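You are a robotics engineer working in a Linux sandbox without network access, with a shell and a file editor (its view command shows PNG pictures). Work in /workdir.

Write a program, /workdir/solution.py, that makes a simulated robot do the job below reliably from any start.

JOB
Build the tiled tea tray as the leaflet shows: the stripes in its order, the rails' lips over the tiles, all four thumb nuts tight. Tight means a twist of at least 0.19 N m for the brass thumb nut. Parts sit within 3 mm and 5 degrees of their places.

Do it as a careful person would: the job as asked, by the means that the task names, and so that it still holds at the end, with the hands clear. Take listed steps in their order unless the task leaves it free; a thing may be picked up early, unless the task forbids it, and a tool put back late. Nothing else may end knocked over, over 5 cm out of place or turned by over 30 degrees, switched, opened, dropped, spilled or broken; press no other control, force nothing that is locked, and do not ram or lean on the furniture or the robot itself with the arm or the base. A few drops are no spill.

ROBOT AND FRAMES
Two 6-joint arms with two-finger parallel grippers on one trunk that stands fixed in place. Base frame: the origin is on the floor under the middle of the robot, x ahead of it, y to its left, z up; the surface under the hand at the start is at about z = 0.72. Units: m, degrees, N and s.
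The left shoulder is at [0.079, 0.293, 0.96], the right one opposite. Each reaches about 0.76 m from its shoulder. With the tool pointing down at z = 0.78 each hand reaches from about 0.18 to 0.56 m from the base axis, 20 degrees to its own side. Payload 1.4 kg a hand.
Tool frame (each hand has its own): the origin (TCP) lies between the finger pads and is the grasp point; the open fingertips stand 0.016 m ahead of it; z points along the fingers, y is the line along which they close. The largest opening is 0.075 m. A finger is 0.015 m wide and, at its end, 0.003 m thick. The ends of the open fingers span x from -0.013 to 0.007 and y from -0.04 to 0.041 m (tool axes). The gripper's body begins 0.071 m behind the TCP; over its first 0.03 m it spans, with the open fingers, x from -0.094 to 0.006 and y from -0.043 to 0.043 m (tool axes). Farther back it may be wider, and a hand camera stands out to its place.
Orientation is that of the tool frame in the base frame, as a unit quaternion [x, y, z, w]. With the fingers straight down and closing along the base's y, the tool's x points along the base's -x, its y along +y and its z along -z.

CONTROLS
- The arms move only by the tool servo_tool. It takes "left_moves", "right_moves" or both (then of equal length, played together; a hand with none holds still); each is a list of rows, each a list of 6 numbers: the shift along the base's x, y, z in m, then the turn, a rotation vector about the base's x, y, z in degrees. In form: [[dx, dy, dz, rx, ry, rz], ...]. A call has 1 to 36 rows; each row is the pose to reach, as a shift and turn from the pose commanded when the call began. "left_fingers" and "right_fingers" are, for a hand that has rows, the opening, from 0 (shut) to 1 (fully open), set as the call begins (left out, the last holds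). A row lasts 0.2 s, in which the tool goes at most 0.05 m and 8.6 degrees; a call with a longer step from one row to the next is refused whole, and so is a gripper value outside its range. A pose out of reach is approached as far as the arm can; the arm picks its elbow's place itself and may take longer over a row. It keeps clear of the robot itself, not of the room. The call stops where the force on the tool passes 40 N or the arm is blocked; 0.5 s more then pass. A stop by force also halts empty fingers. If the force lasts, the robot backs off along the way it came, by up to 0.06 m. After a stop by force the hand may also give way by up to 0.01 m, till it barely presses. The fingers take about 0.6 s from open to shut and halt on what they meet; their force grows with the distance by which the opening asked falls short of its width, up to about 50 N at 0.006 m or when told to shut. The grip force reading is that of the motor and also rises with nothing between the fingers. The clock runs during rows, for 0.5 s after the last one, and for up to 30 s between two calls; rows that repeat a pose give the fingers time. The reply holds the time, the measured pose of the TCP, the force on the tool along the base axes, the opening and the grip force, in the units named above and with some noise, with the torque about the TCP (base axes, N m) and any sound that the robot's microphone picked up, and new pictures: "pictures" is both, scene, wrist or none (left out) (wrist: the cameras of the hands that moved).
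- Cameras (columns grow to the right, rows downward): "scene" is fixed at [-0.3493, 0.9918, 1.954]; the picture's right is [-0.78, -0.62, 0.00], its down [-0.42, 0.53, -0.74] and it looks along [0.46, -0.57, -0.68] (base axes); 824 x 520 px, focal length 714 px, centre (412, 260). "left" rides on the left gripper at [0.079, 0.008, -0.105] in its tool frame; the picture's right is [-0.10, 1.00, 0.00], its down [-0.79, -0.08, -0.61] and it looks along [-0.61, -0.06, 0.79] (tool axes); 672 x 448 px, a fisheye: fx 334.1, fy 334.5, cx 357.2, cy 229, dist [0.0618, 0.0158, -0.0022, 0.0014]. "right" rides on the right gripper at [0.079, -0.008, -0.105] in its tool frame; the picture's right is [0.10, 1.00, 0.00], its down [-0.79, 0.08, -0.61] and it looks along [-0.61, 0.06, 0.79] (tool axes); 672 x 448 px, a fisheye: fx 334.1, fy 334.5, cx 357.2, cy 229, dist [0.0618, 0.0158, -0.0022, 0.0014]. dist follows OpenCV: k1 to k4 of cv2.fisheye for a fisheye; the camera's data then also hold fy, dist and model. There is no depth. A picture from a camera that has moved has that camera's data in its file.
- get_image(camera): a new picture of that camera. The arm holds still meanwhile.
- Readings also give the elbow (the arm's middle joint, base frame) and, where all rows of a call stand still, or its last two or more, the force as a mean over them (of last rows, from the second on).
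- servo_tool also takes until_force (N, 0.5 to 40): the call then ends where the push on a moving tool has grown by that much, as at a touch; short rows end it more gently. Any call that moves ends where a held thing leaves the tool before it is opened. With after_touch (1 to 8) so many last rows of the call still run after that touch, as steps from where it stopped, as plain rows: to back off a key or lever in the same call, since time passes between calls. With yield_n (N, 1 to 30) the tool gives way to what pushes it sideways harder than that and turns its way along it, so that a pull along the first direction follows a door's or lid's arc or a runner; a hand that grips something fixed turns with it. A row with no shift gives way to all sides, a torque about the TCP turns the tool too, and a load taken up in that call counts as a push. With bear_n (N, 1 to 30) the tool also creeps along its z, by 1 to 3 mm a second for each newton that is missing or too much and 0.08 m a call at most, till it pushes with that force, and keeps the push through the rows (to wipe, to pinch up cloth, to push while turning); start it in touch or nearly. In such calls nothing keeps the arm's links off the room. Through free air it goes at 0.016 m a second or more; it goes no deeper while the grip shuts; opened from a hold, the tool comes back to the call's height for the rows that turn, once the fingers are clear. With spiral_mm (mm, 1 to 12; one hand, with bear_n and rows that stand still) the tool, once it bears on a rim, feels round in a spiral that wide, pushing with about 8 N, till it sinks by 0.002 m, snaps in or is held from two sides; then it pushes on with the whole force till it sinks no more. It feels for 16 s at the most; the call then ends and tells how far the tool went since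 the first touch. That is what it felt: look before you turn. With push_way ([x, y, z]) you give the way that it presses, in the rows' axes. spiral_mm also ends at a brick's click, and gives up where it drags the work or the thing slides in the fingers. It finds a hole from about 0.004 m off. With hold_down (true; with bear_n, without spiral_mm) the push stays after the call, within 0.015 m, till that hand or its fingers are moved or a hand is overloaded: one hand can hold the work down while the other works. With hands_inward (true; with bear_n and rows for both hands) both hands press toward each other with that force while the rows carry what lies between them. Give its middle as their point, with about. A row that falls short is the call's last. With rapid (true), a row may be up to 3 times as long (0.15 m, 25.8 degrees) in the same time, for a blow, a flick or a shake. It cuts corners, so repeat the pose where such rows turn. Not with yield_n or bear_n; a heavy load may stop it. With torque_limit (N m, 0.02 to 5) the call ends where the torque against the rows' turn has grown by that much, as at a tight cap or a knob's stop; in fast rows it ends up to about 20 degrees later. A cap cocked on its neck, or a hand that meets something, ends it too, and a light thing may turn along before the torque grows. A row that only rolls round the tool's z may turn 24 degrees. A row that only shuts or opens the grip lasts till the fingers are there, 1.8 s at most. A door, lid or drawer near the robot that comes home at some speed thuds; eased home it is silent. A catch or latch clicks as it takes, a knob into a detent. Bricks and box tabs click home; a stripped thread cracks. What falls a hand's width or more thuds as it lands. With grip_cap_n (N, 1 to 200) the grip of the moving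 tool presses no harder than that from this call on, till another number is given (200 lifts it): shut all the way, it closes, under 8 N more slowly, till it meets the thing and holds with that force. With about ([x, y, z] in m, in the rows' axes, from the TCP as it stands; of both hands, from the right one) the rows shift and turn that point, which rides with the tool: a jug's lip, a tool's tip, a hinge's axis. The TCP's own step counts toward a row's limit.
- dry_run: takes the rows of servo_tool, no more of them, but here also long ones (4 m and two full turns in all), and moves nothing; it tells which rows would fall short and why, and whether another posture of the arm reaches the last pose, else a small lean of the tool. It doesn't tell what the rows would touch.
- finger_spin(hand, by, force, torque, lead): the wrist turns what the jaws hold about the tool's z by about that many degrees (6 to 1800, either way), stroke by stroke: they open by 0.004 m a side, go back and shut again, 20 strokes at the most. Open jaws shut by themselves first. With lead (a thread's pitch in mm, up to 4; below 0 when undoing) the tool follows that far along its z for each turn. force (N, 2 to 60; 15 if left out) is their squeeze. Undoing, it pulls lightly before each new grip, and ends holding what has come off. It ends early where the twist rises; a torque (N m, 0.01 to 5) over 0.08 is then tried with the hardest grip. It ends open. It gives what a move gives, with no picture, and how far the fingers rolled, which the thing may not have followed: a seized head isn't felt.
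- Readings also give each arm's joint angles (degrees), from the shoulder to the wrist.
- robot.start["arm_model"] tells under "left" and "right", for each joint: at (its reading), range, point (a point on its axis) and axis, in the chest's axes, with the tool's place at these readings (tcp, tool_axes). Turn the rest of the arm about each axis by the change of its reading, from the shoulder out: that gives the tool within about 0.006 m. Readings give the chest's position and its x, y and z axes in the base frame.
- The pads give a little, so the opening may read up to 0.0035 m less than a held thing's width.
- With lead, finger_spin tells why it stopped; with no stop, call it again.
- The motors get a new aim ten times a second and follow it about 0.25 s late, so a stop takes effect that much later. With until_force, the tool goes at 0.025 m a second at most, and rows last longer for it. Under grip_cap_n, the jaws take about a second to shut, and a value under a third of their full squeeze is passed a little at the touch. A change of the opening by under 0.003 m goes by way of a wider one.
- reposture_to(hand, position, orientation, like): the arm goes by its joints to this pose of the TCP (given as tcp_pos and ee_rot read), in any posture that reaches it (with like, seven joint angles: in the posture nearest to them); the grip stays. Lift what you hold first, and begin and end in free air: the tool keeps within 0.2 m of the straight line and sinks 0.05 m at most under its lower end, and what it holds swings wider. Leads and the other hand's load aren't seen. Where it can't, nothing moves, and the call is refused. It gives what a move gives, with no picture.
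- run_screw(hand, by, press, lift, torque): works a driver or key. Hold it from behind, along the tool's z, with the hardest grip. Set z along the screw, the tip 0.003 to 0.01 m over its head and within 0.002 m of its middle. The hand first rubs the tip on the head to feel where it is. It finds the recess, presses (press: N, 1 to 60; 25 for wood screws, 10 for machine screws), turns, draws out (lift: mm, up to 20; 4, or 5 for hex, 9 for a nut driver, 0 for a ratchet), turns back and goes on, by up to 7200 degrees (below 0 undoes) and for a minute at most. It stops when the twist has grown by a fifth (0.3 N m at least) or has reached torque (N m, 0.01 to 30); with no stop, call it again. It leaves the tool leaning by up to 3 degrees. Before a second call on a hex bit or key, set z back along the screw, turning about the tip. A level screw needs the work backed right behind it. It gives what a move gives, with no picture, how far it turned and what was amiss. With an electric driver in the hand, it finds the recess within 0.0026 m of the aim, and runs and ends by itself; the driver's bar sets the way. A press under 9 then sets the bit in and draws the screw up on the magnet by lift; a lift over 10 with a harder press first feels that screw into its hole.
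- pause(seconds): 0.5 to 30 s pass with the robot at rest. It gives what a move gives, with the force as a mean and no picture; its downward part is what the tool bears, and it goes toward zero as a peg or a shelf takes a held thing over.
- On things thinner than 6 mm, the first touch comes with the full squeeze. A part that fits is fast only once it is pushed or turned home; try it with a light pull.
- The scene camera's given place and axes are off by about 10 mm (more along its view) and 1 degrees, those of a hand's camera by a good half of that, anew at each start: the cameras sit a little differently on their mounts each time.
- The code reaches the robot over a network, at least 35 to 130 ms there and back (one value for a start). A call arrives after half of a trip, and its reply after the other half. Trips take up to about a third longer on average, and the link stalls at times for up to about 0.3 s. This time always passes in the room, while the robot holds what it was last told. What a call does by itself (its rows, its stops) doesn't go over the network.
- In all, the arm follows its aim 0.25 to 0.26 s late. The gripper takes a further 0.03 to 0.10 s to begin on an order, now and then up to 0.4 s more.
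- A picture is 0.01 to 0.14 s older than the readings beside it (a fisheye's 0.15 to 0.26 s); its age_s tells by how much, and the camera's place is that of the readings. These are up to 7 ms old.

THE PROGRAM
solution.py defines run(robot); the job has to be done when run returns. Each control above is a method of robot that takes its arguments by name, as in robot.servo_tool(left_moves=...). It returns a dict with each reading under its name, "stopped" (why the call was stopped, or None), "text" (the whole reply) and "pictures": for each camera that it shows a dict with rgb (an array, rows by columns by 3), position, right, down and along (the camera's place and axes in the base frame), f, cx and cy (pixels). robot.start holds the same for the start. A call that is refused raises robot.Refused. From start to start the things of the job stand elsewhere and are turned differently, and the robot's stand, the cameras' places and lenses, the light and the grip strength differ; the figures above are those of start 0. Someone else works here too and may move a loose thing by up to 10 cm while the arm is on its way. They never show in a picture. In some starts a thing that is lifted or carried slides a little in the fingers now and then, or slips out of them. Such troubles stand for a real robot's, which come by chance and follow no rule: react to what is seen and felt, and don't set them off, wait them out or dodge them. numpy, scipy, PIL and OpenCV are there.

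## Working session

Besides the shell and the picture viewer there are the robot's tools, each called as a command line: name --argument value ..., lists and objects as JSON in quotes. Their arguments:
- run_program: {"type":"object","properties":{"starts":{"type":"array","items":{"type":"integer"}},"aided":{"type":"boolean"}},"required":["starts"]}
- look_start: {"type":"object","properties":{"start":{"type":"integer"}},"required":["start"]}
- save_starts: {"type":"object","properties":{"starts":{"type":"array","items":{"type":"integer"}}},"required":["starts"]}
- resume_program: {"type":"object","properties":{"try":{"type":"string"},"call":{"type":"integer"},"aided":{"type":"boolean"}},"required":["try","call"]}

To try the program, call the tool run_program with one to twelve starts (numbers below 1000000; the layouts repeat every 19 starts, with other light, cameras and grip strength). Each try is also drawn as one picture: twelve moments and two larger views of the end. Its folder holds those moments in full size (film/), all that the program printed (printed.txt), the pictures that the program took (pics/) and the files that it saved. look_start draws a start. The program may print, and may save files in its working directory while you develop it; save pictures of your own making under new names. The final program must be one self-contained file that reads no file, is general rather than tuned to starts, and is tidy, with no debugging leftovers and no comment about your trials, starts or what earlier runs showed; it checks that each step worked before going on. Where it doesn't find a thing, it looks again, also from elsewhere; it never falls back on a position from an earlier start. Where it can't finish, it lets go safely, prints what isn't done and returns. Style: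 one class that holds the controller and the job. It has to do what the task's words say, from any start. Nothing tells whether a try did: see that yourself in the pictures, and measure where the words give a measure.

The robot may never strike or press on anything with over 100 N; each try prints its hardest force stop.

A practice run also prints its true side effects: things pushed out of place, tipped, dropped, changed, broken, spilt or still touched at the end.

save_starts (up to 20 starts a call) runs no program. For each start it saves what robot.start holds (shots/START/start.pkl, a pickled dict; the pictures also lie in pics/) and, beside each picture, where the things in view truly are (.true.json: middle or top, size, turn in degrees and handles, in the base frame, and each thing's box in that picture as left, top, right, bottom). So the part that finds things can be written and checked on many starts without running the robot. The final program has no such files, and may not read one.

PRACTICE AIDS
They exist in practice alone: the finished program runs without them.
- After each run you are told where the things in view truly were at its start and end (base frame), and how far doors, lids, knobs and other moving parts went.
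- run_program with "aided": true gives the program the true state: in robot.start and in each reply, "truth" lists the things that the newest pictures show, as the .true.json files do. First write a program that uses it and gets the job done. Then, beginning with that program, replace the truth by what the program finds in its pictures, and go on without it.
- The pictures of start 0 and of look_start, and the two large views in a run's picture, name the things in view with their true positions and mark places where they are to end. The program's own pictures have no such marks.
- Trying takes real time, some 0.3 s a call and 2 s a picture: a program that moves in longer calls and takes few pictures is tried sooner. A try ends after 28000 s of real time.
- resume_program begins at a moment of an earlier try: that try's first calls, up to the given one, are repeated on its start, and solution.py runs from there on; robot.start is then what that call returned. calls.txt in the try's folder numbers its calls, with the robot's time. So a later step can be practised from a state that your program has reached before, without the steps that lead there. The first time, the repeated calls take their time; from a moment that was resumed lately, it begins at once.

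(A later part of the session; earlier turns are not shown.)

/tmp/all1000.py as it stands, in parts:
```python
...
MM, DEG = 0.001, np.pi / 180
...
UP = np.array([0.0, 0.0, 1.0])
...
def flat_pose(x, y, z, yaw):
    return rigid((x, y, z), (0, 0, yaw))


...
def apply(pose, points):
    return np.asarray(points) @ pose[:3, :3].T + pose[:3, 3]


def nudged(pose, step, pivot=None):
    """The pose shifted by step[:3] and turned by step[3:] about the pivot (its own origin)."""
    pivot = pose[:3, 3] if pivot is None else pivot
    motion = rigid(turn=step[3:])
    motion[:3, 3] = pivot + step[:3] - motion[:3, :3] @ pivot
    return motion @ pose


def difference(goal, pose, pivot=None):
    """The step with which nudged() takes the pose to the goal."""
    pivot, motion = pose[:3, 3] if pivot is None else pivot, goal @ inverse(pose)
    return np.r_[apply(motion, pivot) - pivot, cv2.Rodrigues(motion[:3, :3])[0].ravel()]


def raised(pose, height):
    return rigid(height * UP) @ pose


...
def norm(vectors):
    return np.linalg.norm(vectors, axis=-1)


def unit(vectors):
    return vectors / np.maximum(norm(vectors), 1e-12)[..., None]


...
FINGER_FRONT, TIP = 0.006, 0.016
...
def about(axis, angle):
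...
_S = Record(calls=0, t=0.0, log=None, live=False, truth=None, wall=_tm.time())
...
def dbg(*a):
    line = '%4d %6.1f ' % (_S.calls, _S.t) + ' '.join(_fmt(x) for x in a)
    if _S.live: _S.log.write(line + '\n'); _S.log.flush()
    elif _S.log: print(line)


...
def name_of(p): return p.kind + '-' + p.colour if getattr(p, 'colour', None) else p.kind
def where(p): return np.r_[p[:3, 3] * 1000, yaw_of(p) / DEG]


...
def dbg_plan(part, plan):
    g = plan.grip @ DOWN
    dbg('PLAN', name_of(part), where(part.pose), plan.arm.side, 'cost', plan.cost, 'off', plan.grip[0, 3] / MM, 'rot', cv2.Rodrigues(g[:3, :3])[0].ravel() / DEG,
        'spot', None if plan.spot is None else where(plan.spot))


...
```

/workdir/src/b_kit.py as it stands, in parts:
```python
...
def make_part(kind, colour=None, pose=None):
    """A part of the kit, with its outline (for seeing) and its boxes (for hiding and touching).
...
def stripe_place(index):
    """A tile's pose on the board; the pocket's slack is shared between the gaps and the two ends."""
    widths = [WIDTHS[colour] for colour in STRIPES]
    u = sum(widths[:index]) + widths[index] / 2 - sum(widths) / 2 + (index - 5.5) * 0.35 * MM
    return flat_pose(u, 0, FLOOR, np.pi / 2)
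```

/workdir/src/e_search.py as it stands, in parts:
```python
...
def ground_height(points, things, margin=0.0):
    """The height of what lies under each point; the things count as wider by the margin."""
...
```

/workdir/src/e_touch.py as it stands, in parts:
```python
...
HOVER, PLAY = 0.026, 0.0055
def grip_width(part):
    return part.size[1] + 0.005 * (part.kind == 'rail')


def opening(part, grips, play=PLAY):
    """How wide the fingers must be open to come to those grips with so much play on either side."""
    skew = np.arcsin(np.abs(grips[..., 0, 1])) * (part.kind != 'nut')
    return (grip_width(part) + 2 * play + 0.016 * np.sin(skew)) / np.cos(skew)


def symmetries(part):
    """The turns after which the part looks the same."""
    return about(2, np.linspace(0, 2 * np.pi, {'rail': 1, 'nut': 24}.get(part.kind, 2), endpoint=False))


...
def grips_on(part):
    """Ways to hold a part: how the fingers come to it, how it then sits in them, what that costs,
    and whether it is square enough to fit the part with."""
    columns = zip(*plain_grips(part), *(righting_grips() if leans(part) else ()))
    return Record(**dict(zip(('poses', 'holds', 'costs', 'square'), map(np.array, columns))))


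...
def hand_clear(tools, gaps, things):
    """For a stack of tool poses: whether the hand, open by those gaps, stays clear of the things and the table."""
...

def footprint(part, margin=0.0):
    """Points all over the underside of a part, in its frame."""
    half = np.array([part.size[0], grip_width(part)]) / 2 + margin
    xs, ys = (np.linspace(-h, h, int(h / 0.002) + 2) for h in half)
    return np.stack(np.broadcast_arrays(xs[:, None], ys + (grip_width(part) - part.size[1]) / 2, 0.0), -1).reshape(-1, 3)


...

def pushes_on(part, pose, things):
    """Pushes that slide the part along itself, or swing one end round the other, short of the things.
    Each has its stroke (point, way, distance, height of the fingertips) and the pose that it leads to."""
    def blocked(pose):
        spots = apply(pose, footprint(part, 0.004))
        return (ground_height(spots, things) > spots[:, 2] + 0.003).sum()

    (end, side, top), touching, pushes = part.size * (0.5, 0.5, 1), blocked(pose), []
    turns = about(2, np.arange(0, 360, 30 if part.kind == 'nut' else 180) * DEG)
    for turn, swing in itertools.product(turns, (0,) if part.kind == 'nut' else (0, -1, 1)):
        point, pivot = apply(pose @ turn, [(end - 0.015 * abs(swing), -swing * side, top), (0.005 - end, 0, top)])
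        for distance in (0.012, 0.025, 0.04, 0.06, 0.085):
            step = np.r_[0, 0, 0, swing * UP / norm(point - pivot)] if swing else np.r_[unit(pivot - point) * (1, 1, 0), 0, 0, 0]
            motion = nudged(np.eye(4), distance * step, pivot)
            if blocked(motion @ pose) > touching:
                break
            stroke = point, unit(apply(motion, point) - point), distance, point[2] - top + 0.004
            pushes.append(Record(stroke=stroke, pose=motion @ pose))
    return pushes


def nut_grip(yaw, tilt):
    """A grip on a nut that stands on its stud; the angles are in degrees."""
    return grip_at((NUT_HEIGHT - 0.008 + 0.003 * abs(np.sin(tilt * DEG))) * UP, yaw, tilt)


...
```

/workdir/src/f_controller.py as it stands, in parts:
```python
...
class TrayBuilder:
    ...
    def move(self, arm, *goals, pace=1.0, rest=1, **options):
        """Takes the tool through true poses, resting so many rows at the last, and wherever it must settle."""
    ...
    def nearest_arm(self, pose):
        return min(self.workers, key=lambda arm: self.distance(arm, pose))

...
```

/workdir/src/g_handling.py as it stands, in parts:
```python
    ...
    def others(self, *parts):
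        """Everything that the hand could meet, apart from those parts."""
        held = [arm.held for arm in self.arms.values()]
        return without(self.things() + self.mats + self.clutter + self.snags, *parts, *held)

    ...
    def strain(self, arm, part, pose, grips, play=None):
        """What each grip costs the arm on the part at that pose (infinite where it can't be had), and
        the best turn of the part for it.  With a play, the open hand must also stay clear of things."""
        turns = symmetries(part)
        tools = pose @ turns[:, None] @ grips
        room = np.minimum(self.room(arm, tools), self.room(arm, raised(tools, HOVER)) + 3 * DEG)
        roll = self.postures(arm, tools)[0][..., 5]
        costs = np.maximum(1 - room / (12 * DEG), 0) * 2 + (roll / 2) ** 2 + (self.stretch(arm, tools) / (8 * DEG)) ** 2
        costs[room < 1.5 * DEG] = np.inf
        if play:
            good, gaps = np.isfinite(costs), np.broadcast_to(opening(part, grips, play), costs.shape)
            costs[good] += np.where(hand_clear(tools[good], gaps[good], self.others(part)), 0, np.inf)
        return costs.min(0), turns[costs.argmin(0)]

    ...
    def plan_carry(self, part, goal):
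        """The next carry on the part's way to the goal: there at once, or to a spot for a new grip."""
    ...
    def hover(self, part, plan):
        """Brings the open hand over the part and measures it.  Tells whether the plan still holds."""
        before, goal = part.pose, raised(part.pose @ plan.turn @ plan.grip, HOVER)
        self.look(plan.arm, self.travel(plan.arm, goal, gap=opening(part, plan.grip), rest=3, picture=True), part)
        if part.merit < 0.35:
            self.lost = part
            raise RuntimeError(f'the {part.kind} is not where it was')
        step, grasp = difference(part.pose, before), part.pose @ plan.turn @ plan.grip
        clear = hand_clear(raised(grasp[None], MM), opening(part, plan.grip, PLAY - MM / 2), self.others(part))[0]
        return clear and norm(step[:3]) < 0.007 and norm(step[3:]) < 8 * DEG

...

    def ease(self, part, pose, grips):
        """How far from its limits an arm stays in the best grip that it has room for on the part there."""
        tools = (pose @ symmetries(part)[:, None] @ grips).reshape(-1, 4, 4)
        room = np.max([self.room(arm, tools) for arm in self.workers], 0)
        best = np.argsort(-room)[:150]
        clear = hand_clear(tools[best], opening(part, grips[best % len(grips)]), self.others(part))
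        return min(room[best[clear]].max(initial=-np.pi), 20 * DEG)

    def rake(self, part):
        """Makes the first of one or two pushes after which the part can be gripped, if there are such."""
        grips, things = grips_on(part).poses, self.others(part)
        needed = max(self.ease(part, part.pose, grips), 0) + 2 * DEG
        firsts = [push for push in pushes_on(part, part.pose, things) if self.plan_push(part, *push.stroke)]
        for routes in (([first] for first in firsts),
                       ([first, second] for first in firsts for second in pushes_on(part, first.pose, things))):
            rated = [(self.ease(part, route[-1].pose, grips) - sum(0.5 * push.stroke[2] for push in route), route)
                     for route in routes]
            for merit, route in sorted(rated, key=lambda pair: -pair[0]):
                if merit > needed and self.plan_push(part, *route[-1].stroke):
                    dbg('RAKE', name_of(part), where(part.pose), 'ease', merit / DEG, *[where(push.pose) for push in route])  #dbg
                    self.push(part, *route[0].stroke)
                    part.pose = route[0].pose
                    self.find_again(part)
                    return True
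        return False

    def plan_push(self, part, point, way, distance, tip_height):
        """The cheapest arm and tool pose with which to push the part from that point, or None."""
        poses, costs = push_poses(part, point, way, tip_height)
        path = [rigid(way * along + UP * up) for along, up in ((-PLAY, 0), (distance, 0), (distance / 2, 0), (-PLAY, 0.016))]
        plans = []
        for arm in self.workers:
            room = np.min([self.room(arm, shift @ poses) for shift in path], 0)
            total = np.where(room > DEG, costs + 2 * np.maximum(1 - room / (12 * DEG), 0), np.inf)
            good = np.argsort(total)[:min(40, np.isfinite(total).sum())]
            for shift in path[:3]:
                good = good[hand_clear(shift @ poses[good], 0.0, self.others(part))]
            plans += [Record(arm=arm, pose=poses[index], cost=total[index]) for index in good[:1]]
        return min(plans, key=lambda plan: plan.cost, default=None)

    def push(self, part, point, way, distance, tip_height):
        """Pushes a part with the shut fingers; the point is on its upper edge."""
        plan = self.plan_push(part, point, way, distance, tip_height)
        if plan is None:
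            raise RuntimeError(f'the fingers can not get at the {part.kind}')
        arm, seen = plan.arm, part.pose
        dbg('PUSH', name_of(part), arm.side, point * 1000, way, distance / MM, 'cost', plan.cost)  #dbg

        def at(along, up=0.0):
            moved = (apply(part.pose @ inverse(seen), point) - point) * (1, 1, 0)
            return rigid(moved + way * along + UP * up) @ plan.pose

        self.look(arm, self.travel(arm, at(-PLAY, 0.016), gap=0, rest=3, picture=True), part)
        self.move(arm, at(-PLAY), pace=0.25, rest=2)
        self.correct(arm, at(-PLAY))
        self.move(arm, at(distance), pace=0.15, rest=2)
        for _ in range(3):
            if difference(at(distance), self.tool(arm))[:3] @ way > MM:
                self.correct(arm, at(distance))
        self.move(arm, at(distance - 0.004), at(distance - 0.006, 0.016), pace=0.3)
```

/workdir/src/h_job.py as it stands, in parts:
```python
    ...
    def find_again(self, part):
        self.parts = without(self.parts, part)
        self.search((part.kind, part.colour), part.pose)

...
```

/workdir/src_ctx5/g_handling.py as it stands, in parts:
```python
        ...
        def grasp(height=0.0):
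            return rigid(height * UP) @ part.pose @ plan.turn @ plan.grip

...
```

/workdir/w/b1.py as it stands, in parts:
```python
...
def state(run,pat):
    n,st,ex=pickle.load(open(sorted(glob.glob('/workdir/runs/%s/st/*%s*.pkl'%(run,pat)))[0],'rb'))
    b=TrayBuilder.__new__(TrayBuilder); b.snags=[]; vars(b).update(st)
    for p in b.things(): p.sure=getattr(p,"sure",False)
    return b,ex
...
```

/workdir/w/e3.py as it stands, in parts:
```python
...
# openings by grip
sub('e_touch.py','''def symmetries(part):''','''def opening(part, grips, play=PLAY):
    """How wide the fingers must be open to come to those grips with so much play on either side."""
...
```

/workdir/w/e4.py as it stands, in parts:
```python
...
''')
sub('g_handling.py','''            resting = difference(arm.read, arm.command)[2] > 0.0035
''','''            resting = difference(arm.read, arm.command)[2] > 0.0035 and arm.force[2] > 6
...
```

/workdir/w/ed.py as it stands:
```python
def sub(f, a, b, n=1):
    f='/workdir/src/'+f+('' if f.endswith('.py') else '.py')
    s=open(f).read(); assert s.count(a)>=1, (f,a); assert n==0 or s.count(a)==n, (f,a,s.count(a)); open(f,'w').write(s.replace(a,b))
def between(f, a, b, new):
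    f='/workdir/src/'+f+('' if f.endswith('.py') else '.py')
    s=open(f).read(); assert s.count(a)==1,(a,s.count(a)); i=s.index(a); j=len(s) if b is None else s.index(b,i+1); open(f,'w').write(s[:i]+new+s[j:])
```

View /workdir/w/a.png

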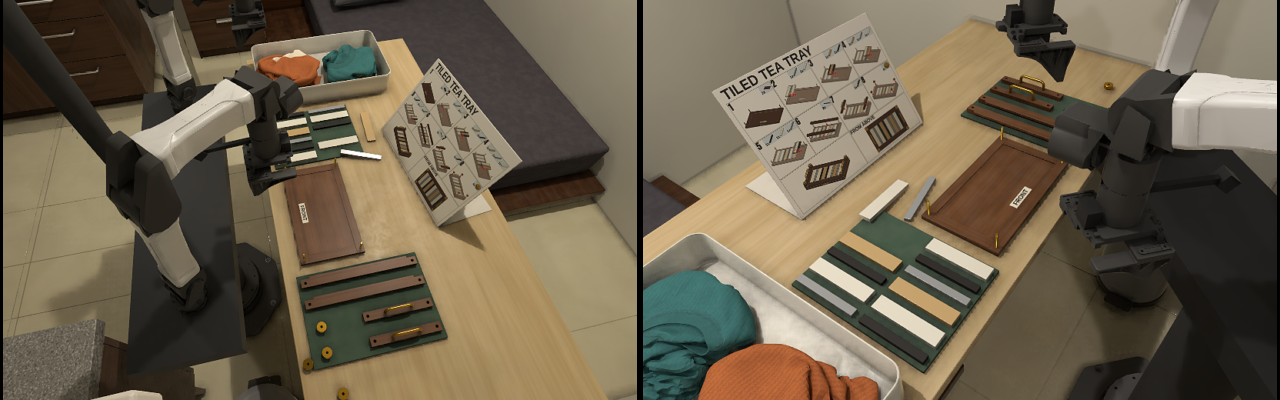

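```bash
cd /workdir/w; ls ../runs/017_start114/st | head -20 | tr '\n' ' '; cat > r1.py <<'E'
from v import *
from b1 import state
import lib,time
lib._S.log=True
b,_=state('017_start114','0180_scan')
part=make_part('tile','beige',flat_pose(.6622,.246,.72,84.9*DEG)); b.parts.append(part)
for a in b.workers: print(a.side,a.errors*1000)
for t in b.mats+b.clutter: print(t.kind,where(t.pose),np.round(apply(t.pose,t.boxes.reshape(-1,3))[:,:2].min(0)*1000),np.round(apply(t.pose,t.boxes.reshape(-1,3))[:,:2].max(0)*1000))
grips,things=grips_on(part).poses,b.others(part)
print('ease now',b.ease(part,part.pose,grips)/DEG)
t=time.time()
for push in pushes_on(part,part.pose,things):
    pl=b.plan_push(part,*push.stroke)
    print(np.round(push.stroke[0]*1000),np.round(push.stroke[1],1),push.stroke[2],where(push.pose),'plan',pl and round(pl.cost,1),'ease %.1f'%(b.ease(part,push.pose,grips)/DEG))
print(time.time()-t)
E
OMP_NUM_THREADS=1 python r1.py; cat ../src/d_arm.py | sed -n 1,90p
```

```text
0000_step0.pkl 0028_shots.pkl 0028_step1.pkl 0042_step2.pkl 0057_step3.pkl 0073_step4.pkl 0100_inspect.pkl 0100_step5.pkl 0116_step6.pkl 0133_inspect.pkl 0133_step7.pkl 0147_step8.pkl 0162_step9.pkl 0164_scan.pkl 0178_scan.pkl 0180_scan.pkl 0182_scan.pkl 0184_scan.pkl 0186_scan.pkl 0188_scan.pkl left [ 10.65   2.89   3.55  -0.44 -31.85 -30.31   2.92   1.73  -1.25   0.04  -0.57   3.97  -9.79   0.08   0.26   0.16  -1.32  -0.33  -2.2    0.6    4.16   4.45]
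right [  7.49  12.    -1.55   9.35 -15.08   6.2    8.78   2.44   1.14   0.18  -1.2   -0.49 -16.7    0.23   0.71   0.33  -0.9    1.43  -2.73  -0.67   5.5    0.96]
mat [455.05 246.49 720.     1.4 ] [305. 125.] [605. 368.]
mat [ 478.62 -376.76  720.      0.15] [ 308. -493.] [ 649. -260.]
clutter [419.79 -59.91 720.   -89.85] [348. 406.] [837. 581.]
clutter [419.79 -59.91 720.   -89.85] [ 695. -199.] [838. 243.]
ease now -42.49769544712519
[668. 316. 730.] [-0.1 -1.   0. ] 0.012 [661.13 234.05 720.    84.9 ] plan 2.9 ease -42.5
[668. 316. 730.] [-0.1 -1.   0. ] 0.025 [659.98 221.1  720.    84.9 ] plan 2.9 ease -41.6
[668. 316. 730.] [-0.1 -1.   0. ] 0.04 [658.64 206.16 720.    84.9 ] plan 2.9 ease -41.6
[668. 316. 730.] [-0.1 -1.   0. ] 0.06 [656.87 186.24 720.    84.9 ] plan 2.9 ease -41.6
[668. 316. 730.] [-0.1 -1.   0. ] 0.085 [654.64 161.34 720.    84.9 ] plan 2.9 ease -41.6
[652. 302. 730.] [ 1. -0.  0.] 0.012 [668.59 245.11 720.    79.21] plan 1.4 ease -51.1
[652. 302. 730.] [ 1.  -0.1  0. ] 0.025 [675.37 243.44 720.    73.06] plan 2.2 ease -180.0
[682. 299. 730.] [-1.   0.2  0. ] 0.012 [655.76 246.25 720.    90.59] plan 2.6 ease -28.7
[682. 299. 730.] [-1.   0.1  0. ] 0.025 [648.79 245.81 720.    96.74] plan 2.3 ease 2.9
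[656. 176. 730.] [0.1 1.  0. ] 0.012 [663.27 257.95 720.    84.9 ] plan 2.3 ease -42.2
[656. 176. 730.] [0.1 1.  0. ] 0.025 [664.42 270.9  720.    84.9 ] plan 2.3 ease -41.9
[656. 176. 730.] [0.1 1.  0. ] 0.04 [665.76 285.84 720.    84.9 ] plan 2.3 ease -42.0
[656. 176. 730.] [0.1 1.  0. ] 0.06 [667.53 305.76 720.    84.9 ] plan 2.3 ease -42.0
[656. 176. 730.] [0.1 1.  0. ] 0.085 [669.76 330.66 720.    84.9 ] plan 2.3 ease -41.9
[672. 190. 730.] [-1.  0.  0.] 0.012 [655.81 246.89 720.    79.21] plan 2.2 ease -29.0
[642. 193. 730.] [ 1.  -0.2  0. ] 0.012 [668.64 245.75 720.    90.59] plan 1.4 ease -47.2
5.365937232971191

# ---------------------------------------------------------------- the arms
# Joints: azimuth, shoulder, elbow, wrist pitch, wrist lean and roll.  All of this takes stacks.

DOWN = np.diag([-1.0, 1.0, -1.0, 1.0])
SHOULDER_OUT, UPPER_ARM, FOREARM, ELBOW_STRAIGHT = 0.020, 0.264, 0.2522, 13.75 * DEG
WRIST, HAND, TCP_ASIDE = 0.0739, 0.1665, 0.0442
JOINT_LOW = np.array([-120, -12, 27, -60, -60, -113]) * DEG
JOINT_HIGH = np.array([120, 105, 152, 82, 60, 113]) * DEG
ELBOW_EASY = 40 * DEG  # with a straighter elbow, the hand sags for some seconds after a move
# Spread of an arm's errors: joint offsets, wrist sag, pose of its foot and of its tool, arm sag.
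ARM_ERRORS = np.r_[np.full(6, 3.5 * DEG), 0.5 * DEG, 0.3 * DEG, np.full(3, 0.01), np.full(3, 0.6 * DEG),
                   np.full(3, 0.002), np.full(3, 0.4 * DEG), np.full(2, 0.6 * DEG)]


def about(axis, angle):
    angle = np.asarray(angle, float)
    pose = np.tile(np.eye(4), angle.shape + (1, 1))
    i, j = (axis + 1) % 3, (axis + 2) % 3
    pose[..., i, i] = pose[..., j, j] = np.cos(angle)
    pose[..., j, i], pose[..., i, j] = np.sin(angle), -np.sin(angle)
    return pose


def tool_pose(position, yaw=0.0, tilt=0.0, lean=0.0):
    """Fingers down; tilt points them away from the camera, lean to one side."""
    return rigid(position) @ about(2, yaw) @ about(0, lean) @ about(1, -tilt) @ DOWN


def forward(joints):
    """The tool's pose in the frame of the arm's foot."""
    azimuth, shoulder, elbow, pitch, lean, roll = np.moveaxis(joints, -1, 0)
    return (about(2, azimuth) @ rigid((SHOULDER_OUT, 0, 0)) @ about(1, shoulder) @ rigid((0, 0, UPPER_ARM))
            @ about(1, elbow - ELBOW_STRAIGHT) @ rigid((0, 0, FOREARM)) @ about(1, pitch + ELBOW_STRAIGHT - np.pi)
            @ rigid((0, 0, -WRIST)) @ about(0, lean) @ about(2, roll) @ rigid((-TCP_ASIDE, 0, -HAND)) @ DOWN)


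def backward(pose):
    """The joints for a tool pose.  Out of reach, the elbow goes on past straight."""
    wrist = pose[..., :3, 3] - TCP_ASIDE * pose[..., :3, 0] - HAND * pose[..., :3, 2]
    azimuth = np.arctan2(wrist[..., 1], wrist[..., 0])
    turn = about(2, -azimuth) @ pose @ DOWN
    slant = np.arctan2(turn[..., 0, 2], turn[..., 2, 2])
    out = norm(wrist[..., :2]) + WRIST * np.sin(slant) - SHOULDER_OUT
    up = wrist[..., 2] + WRIST * np.cos(slant)
    cosine = (out ** 2 + up ** 2 - UPPER_ARM ** 2 - FOREARM ** 2) / (2 * UPPER_ARM * FOREARM)
    bend = np.arccos(np.clip(cosine, -1, 1)) - 3 * np.maximum(cosine - 1, 0)
    shoulder = np.arctan2(out, up) - np.arctan2(FOREARM * np.sin(bend), UPPER_ARM + FOREARM * np.cos(bend))
    elbow = bend + ELBOW_STRAIGHT
    return np.stack([azimuth, shoulder, elbow, slant + np.pi - shoulder - elbow,
                     -np.arcsin(np.clip(turn[..., 1, 2], -1, 1)), np.arctan2(turn[..., 1, 0], turn[..., 1, 1])], -1)


def joint_offsets(errors, joints):
    offsets = np.zeros_like(joints) + errors[:6]
    upper, fore = np.sin(joints[..., 1]), np.sin(joints[..., 1:3].sum(-1) - ELBOW_STRAIGHT)
    hand = np.sin(joints[..., 1:4].sum(-1))
    offsets[..., 1] += errors[20] * (upper + 0.6 * fore + 0.15 * hand - 1)
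    offsets[..., 2] += errors[21] * (fore + 0.25 * hand - 1)
    offsets[..., 3] += errors[6] * hand
    offsets[..., 4] -= errors[7] * np.sin(joints[..., 4])
    return offsets


def true_tool(foot, errors, read):
    """Where the tool truly is when it reads like that."""
    joints = backward(inverse(foot) @ read)
    return (foot @ rigid(errors[8:11], errors[11:14]) @ forward(joints + joint_offsets(errors, joints))
            @ rigid(errors[14:17], errors[17:20]))


def joints_for(foot, errors, tool):
    """The joints, as read and as they truly are, that put the tool there."""
    joints = backward(inverse(foot @ rigid(errors[8:11], errors[11:14])) @ tool
                      @ inverse(rigid(errors[14:17], errors[17:20])))
    return joints - joint_offsets(errors, joints), joints


def joint_room(joints):
    """The least distance of any joint from its limit; negative beyond it."""
    return np.minimum(joints - JOINT_LOW, JOINT_HIGH - joints).min(-1)


def stand_room(foot, read):
    """How far the gripper and its camera stay from the box round the robot's stand, which no arm enters."""
    x, y, z = np.moveaxis(read[..., :3, :] @ np.array([(-0.037, 0, -0.057, 1), (0.086, 0, -0.133, 1)]).T, -2, 0)
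    beyond = np.maximum(np.stack([x - 0.142, np.abs(y) - 0.417, z - foot[2, 3] + 0.106], -1), 0)
    return (norm(beyond) - (0.09, 0.035)).min(-1)
```

```bash
cd /workdir; grep -E "RAKE|PUSH|TROUBLE|STEP|PLAN|scan|stock" runs/017_start115/log.txt | cut -c1-200 | sed -n 4,48p; n=$(grep -m1 RAKE runs/017_start115/log.txt | awk '{print $1}'); awk -v a=$n '$1>=a && $1<=a+10' runs/017_start115/log.txt | cut -c1-170
```

```text
  20   83.8 stock 20 missing []
  20   83.8 STEP 1 tile 1
  21  116.1 PLAN tile-white [481.3 -160.9 728.0 -40.5] right cost 0.42 off -20.00 rot [0.0 0.0 0.0] spot None
  33  135.6 STEP 2 tile 2
  34  141.3 PLAN tile-grey [545.0 -346.6 720.0 -117.6] right cost 0.44 off -20.00 rot [0.0 0.0 0.0] spot None
  47  164.0 STEP 3 tile 3
  48  169.8 PLAN tile-white [623.8 -346.1 726.0 -127.2] right cost 1.66 off -54.41 rot [0.0 -16.0 0.0] spot None
  60  191.8 STEP 4 tile 4
  61  195.6 PLAN tile-black [507.8 -130.4 728.0 -40.6] right cost 0.40 off -20.00 rot [0.0 0.0 0.0] spot None
  74  216.5 STEP 5 tile 5
  75  221.2 PLAN tile-beige [556.3 -74.4 728.0 -40.7] right cost 1.21 off -34.41 rot [0.0 -16.0 0.0] spot None
  91  246.6 STEP 6 tile 6
  91  246.6 RAKE tile-black [614.1 -7.7 728.0 -40.8] ease 19.28 [595.1 8.6 728.0 -40.8]
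  91  246.6 PUSH tile-black right [667.0 -53.5 738.0] [-0.8 0.7 0.0] 25.00 cost 5.56
  99  273.7 scan [595.1 8.6 720.0] found tile-black [592.4 9.0 727.7 -41.3] 0.88 missing []
 100  284.4 PLAN tile-black [592.3 9.4 728.0 -41.3] right cost 6.67 off -55.46 rot [16.6 -22.1 10.8] spot [427.5 -336.1 740.0 -10.7]
 111  305.1 PLAN tile-black [427.9 -334.4 740.0 -10.6] right cost 0.08 off -20.00 rot [0.0 0.0 0.0] spot None
 123  324.9 STEP 7 tile 7
 124  336.5 PLAN tile-white [587.5 -38.5 728.0 -40.8] right cost 3.57 off -46.51 rot [6.9 -24.0 -1.5] spot [411.2 -355.0 740.0 -10.7]
 131  346.3 TROUBLE the right hand was stopped
 135  356.6 scan [581.4 -59.8 720.0] found tile-white [584.5 -38.9 728.4 139.4] 0.93 missing []
 136  370.7 PLAN tile-white [584.8 -39.1 728.0 139.4] right cost 3.10 off -36.51 rot [6.9 -24.0 -1.5] spot [411.2 -355.0 740.0 -10.7]
 147  391.8 PLAN tile-white [410.7 -355.0 740.0 169.1] right cost 0.06 off -20.00 rot [0.0 0.0 0.0] spot None
 160  412.6 STEP 8 tile 8
 161  417.1 PLAN tile-grey [530.1 -104.5 728.0 -40.8] right cost 0.35 off -20.00 rot [0.0 0.0 0.0] spot None
 176  441.9 STEP 9 tile 9
 177  454.8 PLAN tile-beige [653.0 -201.7 728.0 -40.9] right cost 2.90 off -36.51 rot [6.9 -24.0 -1.5] spot [394.9 -374.0 740.0 -10.7]
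 188  475.0 PLAN tile-beige [392.2 -375.6 740.0 -10.4] right cost 0.03 off -20.00 rot [0.0 0.0 0.0] spot None
 205  500.9 STEP 10 tile 10
 205  500.9 RAKE tile-white [706.1 -140.5 728.0 -41.1] ease 14.31 [642.0 -84.7 728.0 -41.1]
 205  500.9 PUSH tile-white right [758.8 -186.5 738.0] [-0.8 0.7 0.0] 85.00 cost 7.64
 214  550.8 scan [642.0 -84.7 720.0] found tile-white [646.3 -86.4 728.3 -42.5] 0.93 missing []
 215  585.8 PLAN tile-white [646.4 -85.8 728.0 -42.1] right cost 8.44 off -6.71 rot [14.5 -29.6 25.3] spot [411.2 -355.0 740.0 -10.7]
 225  605.3 RAKE tile-grey [733.5 -109.9 728.0 -41.2] ease 12.79 [729.4 -115.0 728.0 -35.5] [720.0 -134.4 728.0 -16.4]
 225  605.3 PUSH tile-grey right [697.4 -67.7 738.0] [-0.7 -0.7 0.0] 12.00 cost 4.51
 234  659.8 scan [729.4 -115.0 720.0] found tile-grey [754.4 -89.6 720.5 142.5] 0.93 missing []
 234  659.8 TROUBLE the tile is out of reach
 238  678.9 scan [754.4 -89.6 720.0] found tile-grey [754.2 -88.9 720.6 142.4] 0.86 missing []
 238  678.9 TROUBLE the tile is out of reach
 242  702.3 scan [754.2 -88.9 720.0] found tile-grey [755.7 -88.6 720.1 142.6] 0.78 missing []
 242  702.3 TROUBLE the tile is out of reach
 246  723.2 scan [755.7 -88.6 720.0] found tile-grey [755.6 -88.9 719.9 141.8] 0.73 missing []
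 246  723.2 TROUBLE the tile is out of reach
 250  744.5 scan [755.6 -88.9 720.0] found tile-grey [755.1 -89.2 720.4 142.0] 0.66 missing []
 250  744.5 TROUBLE the tile is out of reach
  91  246.6    . r [366.5 -335.5 782.7 -47.7] lag [-0.0 0.6 -1.7 0.0 0.1 -0.0] F [0.1 -0.3 -1.7] Mz 0.01 G 0 gap 35.9   PIC 
  91  246.6 look [-0.0 -1.1 0.3 -0.1 -0.1 -0.1] fix [-0.9 -0.2 -0.5 -0.1 0.1 0.0] share 0.71 focus 0.88 [389.8 -327.0 730.0 -40.6] tilt 0.00
  91  246.6 TILE 4 merit 0.88 [0.4 0.7 0.0 0.0 0.0 0.2]
  91  246.6 STEP 6 tile 6
  91  246.6 RAKE tile-black [614.1 -7.7 728.0 -40.8] ease 19.28 [595.1 8.6 728.0 -40.8]
  91  246.6 PUSH tile-black right [667.0 -53.5 738.0] [-0.8 0.7 0.0] 25.00 cost 5.56
  92  257.9    . r [679.9 -106.1 760.0 83.8] lag [0.3 -0.2 -1.1 -0.4 0.0 -0.4] F [-4.2 -0.4 1.5] Mz -0.03 G 45 gap 0.0   PIC 
  92  257.9 look [-0.4 0.3 -1.5 0.1 0.0 -0.1] fix [-0.4 0.3 -1.5 0.1 0.0 -0.1] share 0.77 focus 0.80 [613.6 -7.2 728.0 -40.7] tilt 0.00
  93  259.7    . r [680.6 -105.3 746.0 83.8] lag [1.1 0.2 -0.6 -0.4 0.1 -0.4] F [-5.2 -1.5 1.7] Mz -0.05 G 44 gap 0.0    
  94  260.7    . r [680.5 -105.0 745.2 84.6] lag [1.8 0.7 -2.0 -0.2 -0.3 -0.2] F [2.2 1.6 0.3] Mz -0.06 G 45 gap 0.0    
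  95  262.8    . r [661.7 -84.2 746.6 84.9] lag [3.8 -0.3 -0.2 0.0 -0.6 0.4] F [7.0 1.2 -1.5] Mz 0.04 G 45 gap 0.0    
  96  263.8    . r [658.6 -83.7 747.0 84.4] lag [3.7 0.2 0.1 -0.1 -0.8 0.3] F [4.9 1.7 -0.4] Mz 0.03 G 45 gap 0.0    
  97  265.4    . r [662.6 -88.3 760.4 84.0] lag [0.3 -0.0 -2.4 -0.2 0.2 -0.2] F [5.8 2.1 -1.7] Mz 0.00 G 45 gap 0.0    
  98  269.9    . r [506.7 -69.4 838.7 -6.2] lag [1.3 -2.1 -1.9 -0.4 0.1 0.3] F [4.4 1.4 -0.3] Mz 0.00 G 45 gap 0.0   PIC 
  98  269.9 look [0.5 -1.2 -0.6 0.1 0.1 -0.1] fix [0.5 -1.2 -0.6 0.1 0.1 -0.1] share 0.81
  99  273.7    . r [516.6 -82.3 841.0 53.3] lag [1.6 1.2 -0.4 0.1 0.0 -0.1] F [-5.0 -1.1 -0.3] Mz -0.02 G 44 gap 0.0   PIC 
  99  273.7 look [-0.6 1.8 0.4 0.0 -0.1 0.2] fix [-0.1 0.5 -0.3 0.1 0.0 0.1] share 0.89
  99  273.7 scan [595.1 8.6 720.0] found tile-black [592.4 9.0 727.7 -41.3] 0.88 missing []
 100  284.4    . r [573.4 6.9 773.3 -39.5] lag [1.8 1.5 -0.4 0.0 0.3 0.4] F [-2.1 -0.7 0.1] Mz 0.00 G 0 gap 27.1   PIC 
 100  284.4 look [0.0 -0.3 -0.6 0.1 0.4 -0.1] fix [0.0 -0.3 -0.6 0.1 0.4 -0.1] share 0.82 focus 0.68 [592.3 9.4 728.0 -41.3] tilt 0.00
 100  284.4 PLAN tile-black [592.3 9.4 728.0 -41.3] right cost 6.67 off -55.46 rot [16.6 -22.1 10.8] spot [427.5 -336.1 740.0 -10.7]
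 101  286.4    . r [572.5 7.5 751.1 -40.5] lag [1.2 1.6 2.5 0.1 -0.0 -0.0] F [2.6 1.7 5.9] Mz 0.02 G 0 gap 27.1    
```

```bash
cd /workdir; awk '$1>=224 && $1<=234' runs/017_start115/log.txt | cut -c1-170; python w/v.py 017_start115 226 233 -s 1.1
```

```text
 224  603.5    . r [399.8 -382.1 759.8 -17.7] lag [1.8 -0.8 -0.8 -0.0 0.2 -0.1] F [-0.1 0.4 0.1] Mz -0.01 G 0 gap 40.6    
 225  605.3    . r [401.5 -382.6 783.8 -17.7] lag [1.5 -0.4 -2.0 0.0 0.0 0.0] F [0.1 0.5 -0.7] Mz -0.03 G 0 gap 40.6   PIC 
 225  605.3 look [-0.2 -0.4 -0.1 0.2 -0.1 0.1] fix [-1.2 -0.1 -0.8 0.1 0.2 0.1] share 0.79 focus 0.78 [417.3 -357.6 740.0 -12.9] tilt 0.00
 225  605.3 RAKE tile-grey [733.5 -109.9 728.0 -41.2] ease 12.79 [729.4 -115.0 728.0 -35.5] [720.0 -134.4 728.0 -16.4]
 225  605.3 PUSH tile-grey right [697.4 -67.7 738.0] [-0.7 -0.7 0.0] 12.00 cost 4.51
 226  641.5    . r [712.5 -111.4 758.2 115.4] lag [0.2 -1.2 0.1 -0.2 -0.0 -0.2] F [-5.6 -2.5 1.9] Mz -0.04 G 37 gap 0.0   PIC 
 226  641.5 look [0.3 -1.0 -1.3 0.1 -0.0 -0.1] fix [0.3 -1.0 -1.3 0.1 -0.0 -0.1] share 0.37 focus 0.06 [733.5 -109.1 728.0 -40.9] tilt 0.00
 227  643.5    . r [712.4 -109.5 744.0 115.5] lag [0.7 -1.0 0.7 -0.1 -0.4 -0.2] F [4.6 1.4 0.3] Mz -0.01 G 38 gap 0.0    
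 228  644.5    . r [712.4 -109.5 743.9 115.8] lag [1.3 -1.7 1.1 -0.0 -0.5 -0.1] F [-5.5 -2.4 1.3] Mz -0.03 G 38 gap 0.0    
 229  646.1    . r [701.0 -121.3 742.2 115.9] lag [1.9 -0.5 -0.9 0.1 -0.2 0.2] F [5.5 2.5 -2.2] Mz -0.03 G 38 gap 0.0    
 230  647.1    . r [700.7 -120.2 742.3 115.6] lag [3.2 0.3 -1.5 0.1 -0.3 0.1] F [0.8 1.1 -1.9] Mz 0.08 G 38 gap 0.0    
 231  648.1    . r [699.2 -121.0 743.3 115.6] lag [2.9 0.0 -1.1 0.2 -0.2 -0.0] F [4.7 2.2 -0.6] Mz 0.02 G 38 gap 0.0    
 232  649.8    . r [703.8 -117.1 756.3 115.8] lag [0.3 -0.4 -2.9 -0.0 0.0 0.1] F [4.8 1.4 -1.6] Mz 0.05 G 38 gap 0.0    
 233  655.9    . r [547.4 -188.4 837.7 -20.7] lag [1.0 -0.7 -1.9 -0.3 0.1 0.3] F [4.5 0.7 -0.1] Mz 0.04 G 38 gap 0.0   PIC 
 233  655.9 look [-0.9 0.2 -0.1 0.0 0.0 0.0] fix [-0.9 0.2 -0.1 0.0 0.0 0.0] share 0.80
 234  659.8    . r [553.3 -208.6 838.5 38.6] lag [0.8 -1.2 -1.6 -0.2 -0.0 -0.1] F [4.0 0.5 -0.7] Mz -0.04 G 38 gap 0.0   PIC 
 234  659.8 look [-0.4 -0.4 0.1 0.0 -0.0 -0.1] fix [-1.3 -0.2 -0.0 0.0 -0.0 -0.0] share 0.85
 234  659.8 scan [729.4 -115.0 720.0] found tile-grey [754.4 -89.6 720.5 142.5] 0.93 missing []
 234  659.8 TROUBLE the tile is out of reach
```

View /workdir/w/a.png

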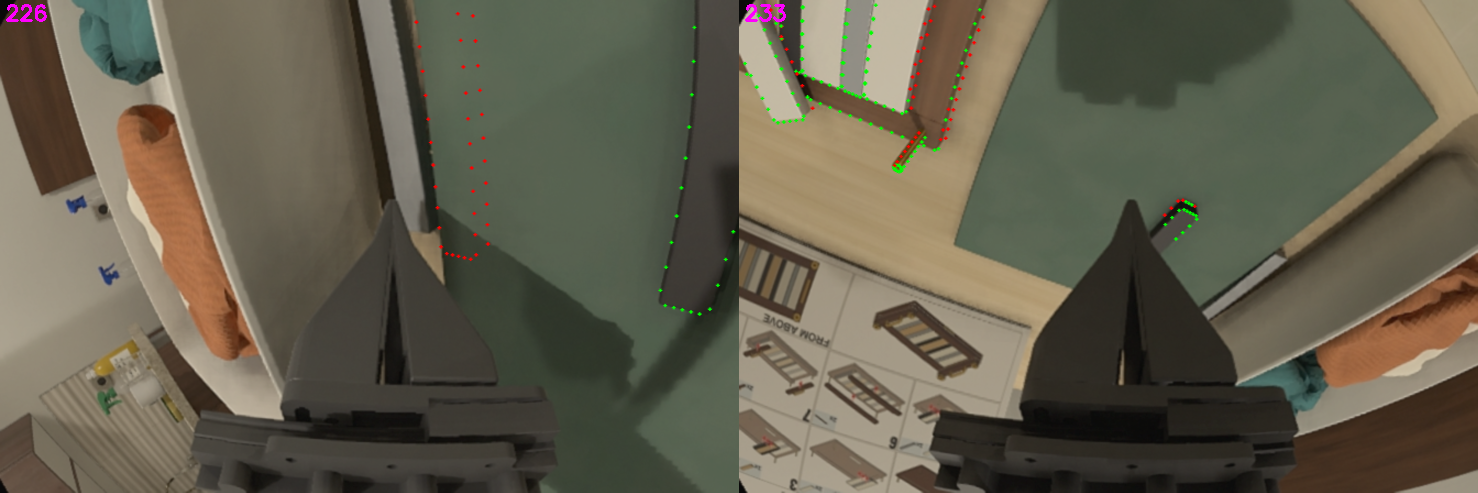

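```bash
cd /workdir; python w/v.py 017_start115 206 213 214 215 -s 0.9
```

```text
(no output)
```

View /workdir/w/a.png

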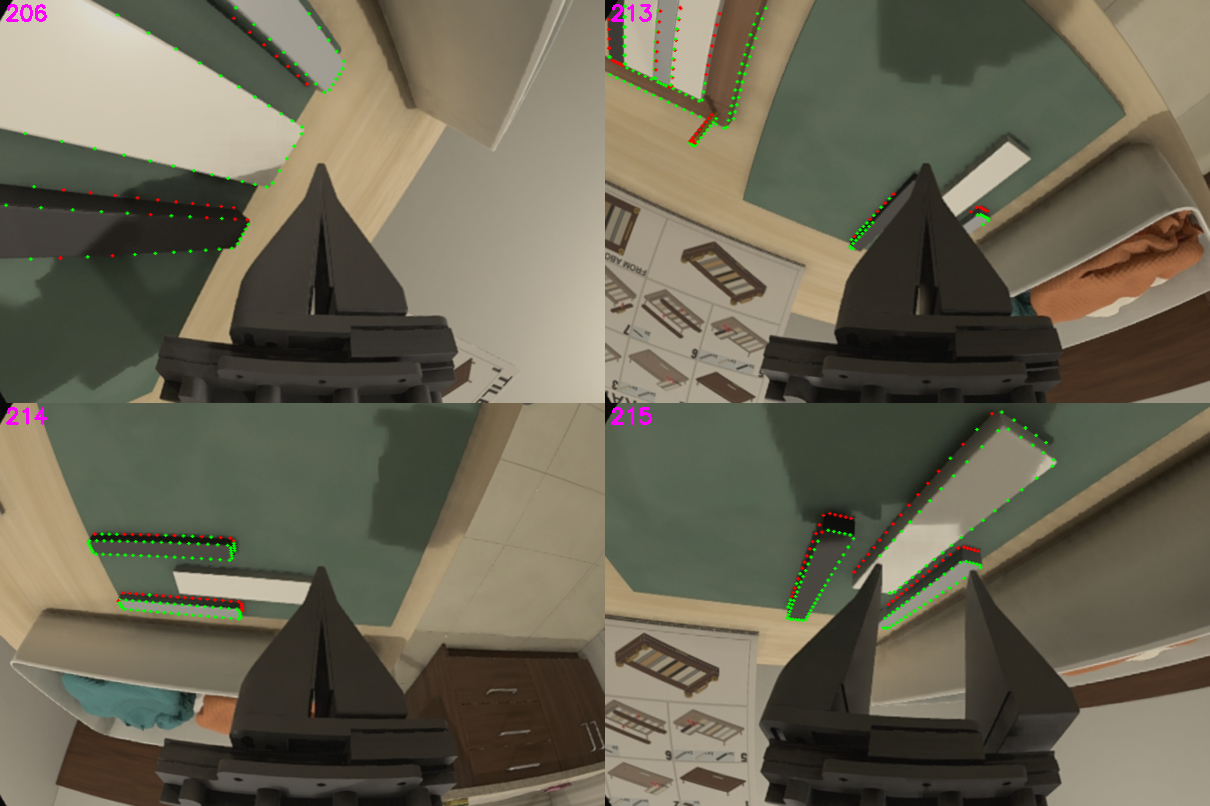

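```bash
cd /workdir/w; cat > e5.py <<'E'
from ed import *
between('e_touch.py','def opening(','def symmetries','''def skew_of(part, grips):
    """By what angle the fingers turn the part as they shut in those grips."""
    return np.arctan2(-grips[..., 0, 1] * grips[..., 1, 1], grips[..., 1, 1] ** 2) * (part.kind != 'nut')


def opening(part, grips, play=PLAY):
    """How wide the fingers must be open to come to those grips with so much play on either side."""
    skew = np.abs(skew_of(part, grips))
    return (grip_width(part) + 2 * play + 0.016 * np.sin(skew)) / np.cos(skew)


''')
sub('e_touch.py','''def footprint(part''','''def grips_clear(part, poses, grips, play, things):
    """For stacks of a part's poses and of grips on it: whether the open hand stays clear of the things,
    and the part too as the fingers square it up."""
    clear, skews = hand_clear(poses @ grips, opening(part, grips, play), things), skew_of(part, grips)
    turned = clear & (np.abs(skews) > 3 * DEG)
    if turned.any():
        sides = np.array(list(itertools.product(np.linspace(-0.5, 0.5, 9), (-0.55, 0.55), (0.3,)))) * part.size
        tips = (grips[turned] @ (0, 0, TIP, 1))[:, None, :3]
        local = (sides - tips) @ about(2, -skews[turned])[:, :3, :3] + tips
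        world = (local @ poses[turned, :3, :3].transpose(0, 2, 1) + poses[turned, None, :3, 3]).reshape(-1, 3)
        clear[turned] = (ground_height(world, things, 0.002) < world[:, 2]).reshape(-1, len(sides)).all(1)
    return clear


def footprint(part''')
between('e_touch.py','def pushes_on(','def nut_grip','''def pushes_on(part, pose, things, shares):
    """Pushes that slide the part along itself, or swing one end round the other, by those shares of the
    free way.  Each has its stroke (point, way, distance, height of the fingertips) and the pose that it leads to."""
    def blocked(pose):
        spots = apply(pose, outline)
        return (ground_height(spots, things) > spots[:, 2] + 0.003).sum()

    outline, pushes = footprint(part, 0.004)[::3], []
    (end, side, top), touching = part.size * (0.5, 0.5, 1), blocked(pose)
    turns = about(2, np.arange(0, 360, 30 if part.kind == 'nut' else 180) * DEG)
    for turn, swing in itertools.product(turns, (0,) if part.kind == 'nut' else (0, -1, 1)):
        point, pivot = apply(pose @ turn, [(end - 0.015 * abs(swing), -swing * side, top), (0.005 - end, 0, top)])
        step = np.r_[0, 0, 0, swing * UP / norm(point - pivot)] if swing else np.r_[unit(pivot - point) * (1, 1, 0), 0, 0, 0]
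        free = 0.0
        while free < 0.083 and blocked(nudged(pose, (free + 0.006) * step, pivot)) <= touching:
            free += 0.006
        for distance in [share * free for share in shares if share * free > 0.01]:
            motion = nudged(np.eye(4), distance * step, pivot)
            stroke = point, unit(apply(motion, point) - point), distance, point[2] - top + 0.004
            pushes.append(Record(stroke=stroke, pose=motion @ pose))
    return pushes


''')
between('g_handling.py','        if play:\n','        return costs.min(0)','''        if play:
            turn, grip = np.nonzero(np.isfinite(costs))
            costs[turn, grip] += np.where(grips_clear(part, pose @ turns[turn], grips[grip], play, self.others(part)), 0, np.inf)
''')
sub('g_handling.py','''        step, grasp = difference(part.pose, before), part.pose @ plan.turn @ plan.grip
        clear = hand_clear(raised(grasp[None], MM), opening(part, plan.grip, PLAY - MM / 2), self.others(part))[0]
''','''        step, pose = difference(part.pose, before), raised(part.pose @ plan.turn, MM)
        clear = grips_clear(part, pose[None], plan.grip[None], PLAY - MM / 2, self.others(part))[0]
''')
between('g_handling.py','    def ease(','    def plan_push(','''    def ease(self, part, pose, grips):
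        """How far from its limits an arm stays in the best grip that it has room for on the part there."""
        poses = np.repeat(pose @ symmetries(part), len(grips), 0)
        grips = np.tile(grips, (len(symmetries(part)), 1, 1))
        room = np.max([self.room(arm, poses @ grips) for arm in self.workers
                       if arm is self.nearest_arm(pose) or self.distance(arm, pose) < 0.7], 0)
        best = np.argsort(-room)[:min(100, (room > 0).sum())]
        return room[best[grips_clear(part, poses[best], grips[best], PLAY, self.others(part))]].max(initial=0.0)

    def rake(self, part):
        """Makes the first of up to three pushes after which the part can be gripped, if there are such."""
        grips, things = grips_on(part).poses, self.others(part)
        offsets = np.abs(grips @ (0, 0, TIP, 1))[:, 0]
        grips = grips[offsets > offsets.max() - 0.012]
        best, needed = None, min(self.ease(part, part.pose, grips), 5 * DEG) - DEG
        for levels in ([(0.3, 0.6, 1)], [(0.5, 1)] * 2, [(1,), (1,), (0.5, 1)]):
            routes = [[]]
            for shares in levels:
                routes = [route + [push] for route in routes
                          for push in pushes_on(part, route[-1].pose if route else part.pose, things, shares)
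                          if route or self.plan_push(part, *push.stroke)]
            rated = [(min(self.ease(part, route[-1].pose, grips), 14 * DEG)
                      - sum(2 * DEG + 0.3 * push.stroke[2] for push in route), route) for route in routes]
            for merit, route in sorted(rated, key=lambda pair: -pair[0]):
                if merit > needed and all(self.plan_push(part, *push.stroke) for push in route[1:]):
                    best, needed = route, merit
            if best and needed > 4 * DEG:
                break
        if best:
            dbg('RAKE', name_of(part), where(part.pose), 'merit', needed / DEG, *[where(push.pose) for push in best])  #dbg
            self.push(part, *best[0].stroke)
            part.pose = best[0].pose
            self.find_again(part)
        return bool(best)

''')
sub('g_handling.py','''        self.move(arm, at(-PLAY), pace=0.25, rest=2)
''','''        if 0 < part.merit < 0.2 and part.place is None:
            self.lost = part
            raise RuntimeError(f'the {part.kind} is not where it was')
        self.move(arm, at(-PLAY), pace=0.25, rest=2)
''')
E
python e5.py; cat > r2.py <<'E'
from v import *
from b1 import state
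import lib,time
lib._S.log=True
def play(b,part,n=5):
    b.push=lambda *a: None; b.find_again=lambda p: None
    goal=b.board.pose@stripe_place(8)
    for i in range(n):
        t=time.time(); plan=b.plan_carry(part,goal)
        if plan: dbg_plan(part,plan); print('%.1fs'%(time.time()-t)); return
        ok=b.rake(part); print('rake',ok,'%.1fs'%(time.time()-t))
        if not ok: return
if __name__=='__main__':
    b,_=state('017_start114','0180_scan')
    part=make_part('tile','beige',flat_pose(.6622,.246,.72,84.9*DEG)); b.parts.append(part); play(b,part)
    for pat,col in (('step6','black'),('step10','white'),('step10','grey')):
        b,_=state('017_start115',pat)
        part=min([p for p in b.parts if p.colour==col and p.place is None],key=b.remoteness); print(col,where(part.pose)); play(b,part)
    b.parts=[p for p in b.parts if p.colour!='white' or p.place is not None]; print('without white'); play(b,part)
E
OMP_NUM_THREADS=1 python r2.py
```

```text
   0    0.0 RAKE tile-beige [662.2 246.0 720.0 84.9] merit 8.04 [669.7 329.7 720.0 84.9] [653.9 333.1 720.0 70.7]
rake True 10.2s
   0    0.0 RAKE tile-beige [669.7 329.7 720.0 84.9] merit 11.48 [653.9 333.1 720.0 70.7]
rake True 4.1s
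   0    0.0 PLAN tile-beige [653.9 333.1 720.0 70.7] left cost 7.25 off -56.51 rot [-6.9 -24.0 1.5] spot [419.8 -59.9 740.0 -14.8]
4.9s
black [614.06  -7.72 728.   -40.82]
   0    0.0 RAKE tile-black [614.1 -7.7 728.0 -40.8] merit 11.57 [595.0 8.8 728.0 -40.8]
rake True 3.4s
   0    0.0 PLAN tile-black [595.0 8.8 728.0 -40.8] right cost 5.85 off -66.51 rot [13.8 -23.9 -2.9] spot [427.5 -336.1 740.0 4.3]
4.5s
white [ 706.08 -140.55  728.    -41.08]
   0    0.0 RAKE tile-white [706.1 -140.5 728.0 -41.1] merit 8.35 [702.1 -145.6 728.0 -35.4] [633.6 -97.0 728.0 -35.4]
rake True 6.1s
   0    0.0 RAKE tile-white [702.1 -145.6 728.0 -35.4] merit 10.56 [633.6 -97.0 728.0 -35.4]
rake True 2.2s
   0    0.0 PLAN tile-white [633.6 -97.0 728.0 -35.4] right cost 3.56 off -56.51 rot [6.9 -24.0 -1.5] spot [394.9 -374.0 740.0 19.3]
7.4s
grey [ 732.81 -109.9   728.    -41.11]
rake False 12.0s
without white
   0    0.0 RAKE tile-grey [732.8 -109.9 728.0 -41.1] merit 6.73 [719.1 -135.4 728.0 -15.4]
rake True 4.1s
   0    0.0 PLAN tile-grey [719.1 -135.4 728.0 -15.4] right cost 5.41 off -60.28 rot [0.0 -40.0 0.0] spot [427.5 -336.1 740.0 34.3]
6.4s
```

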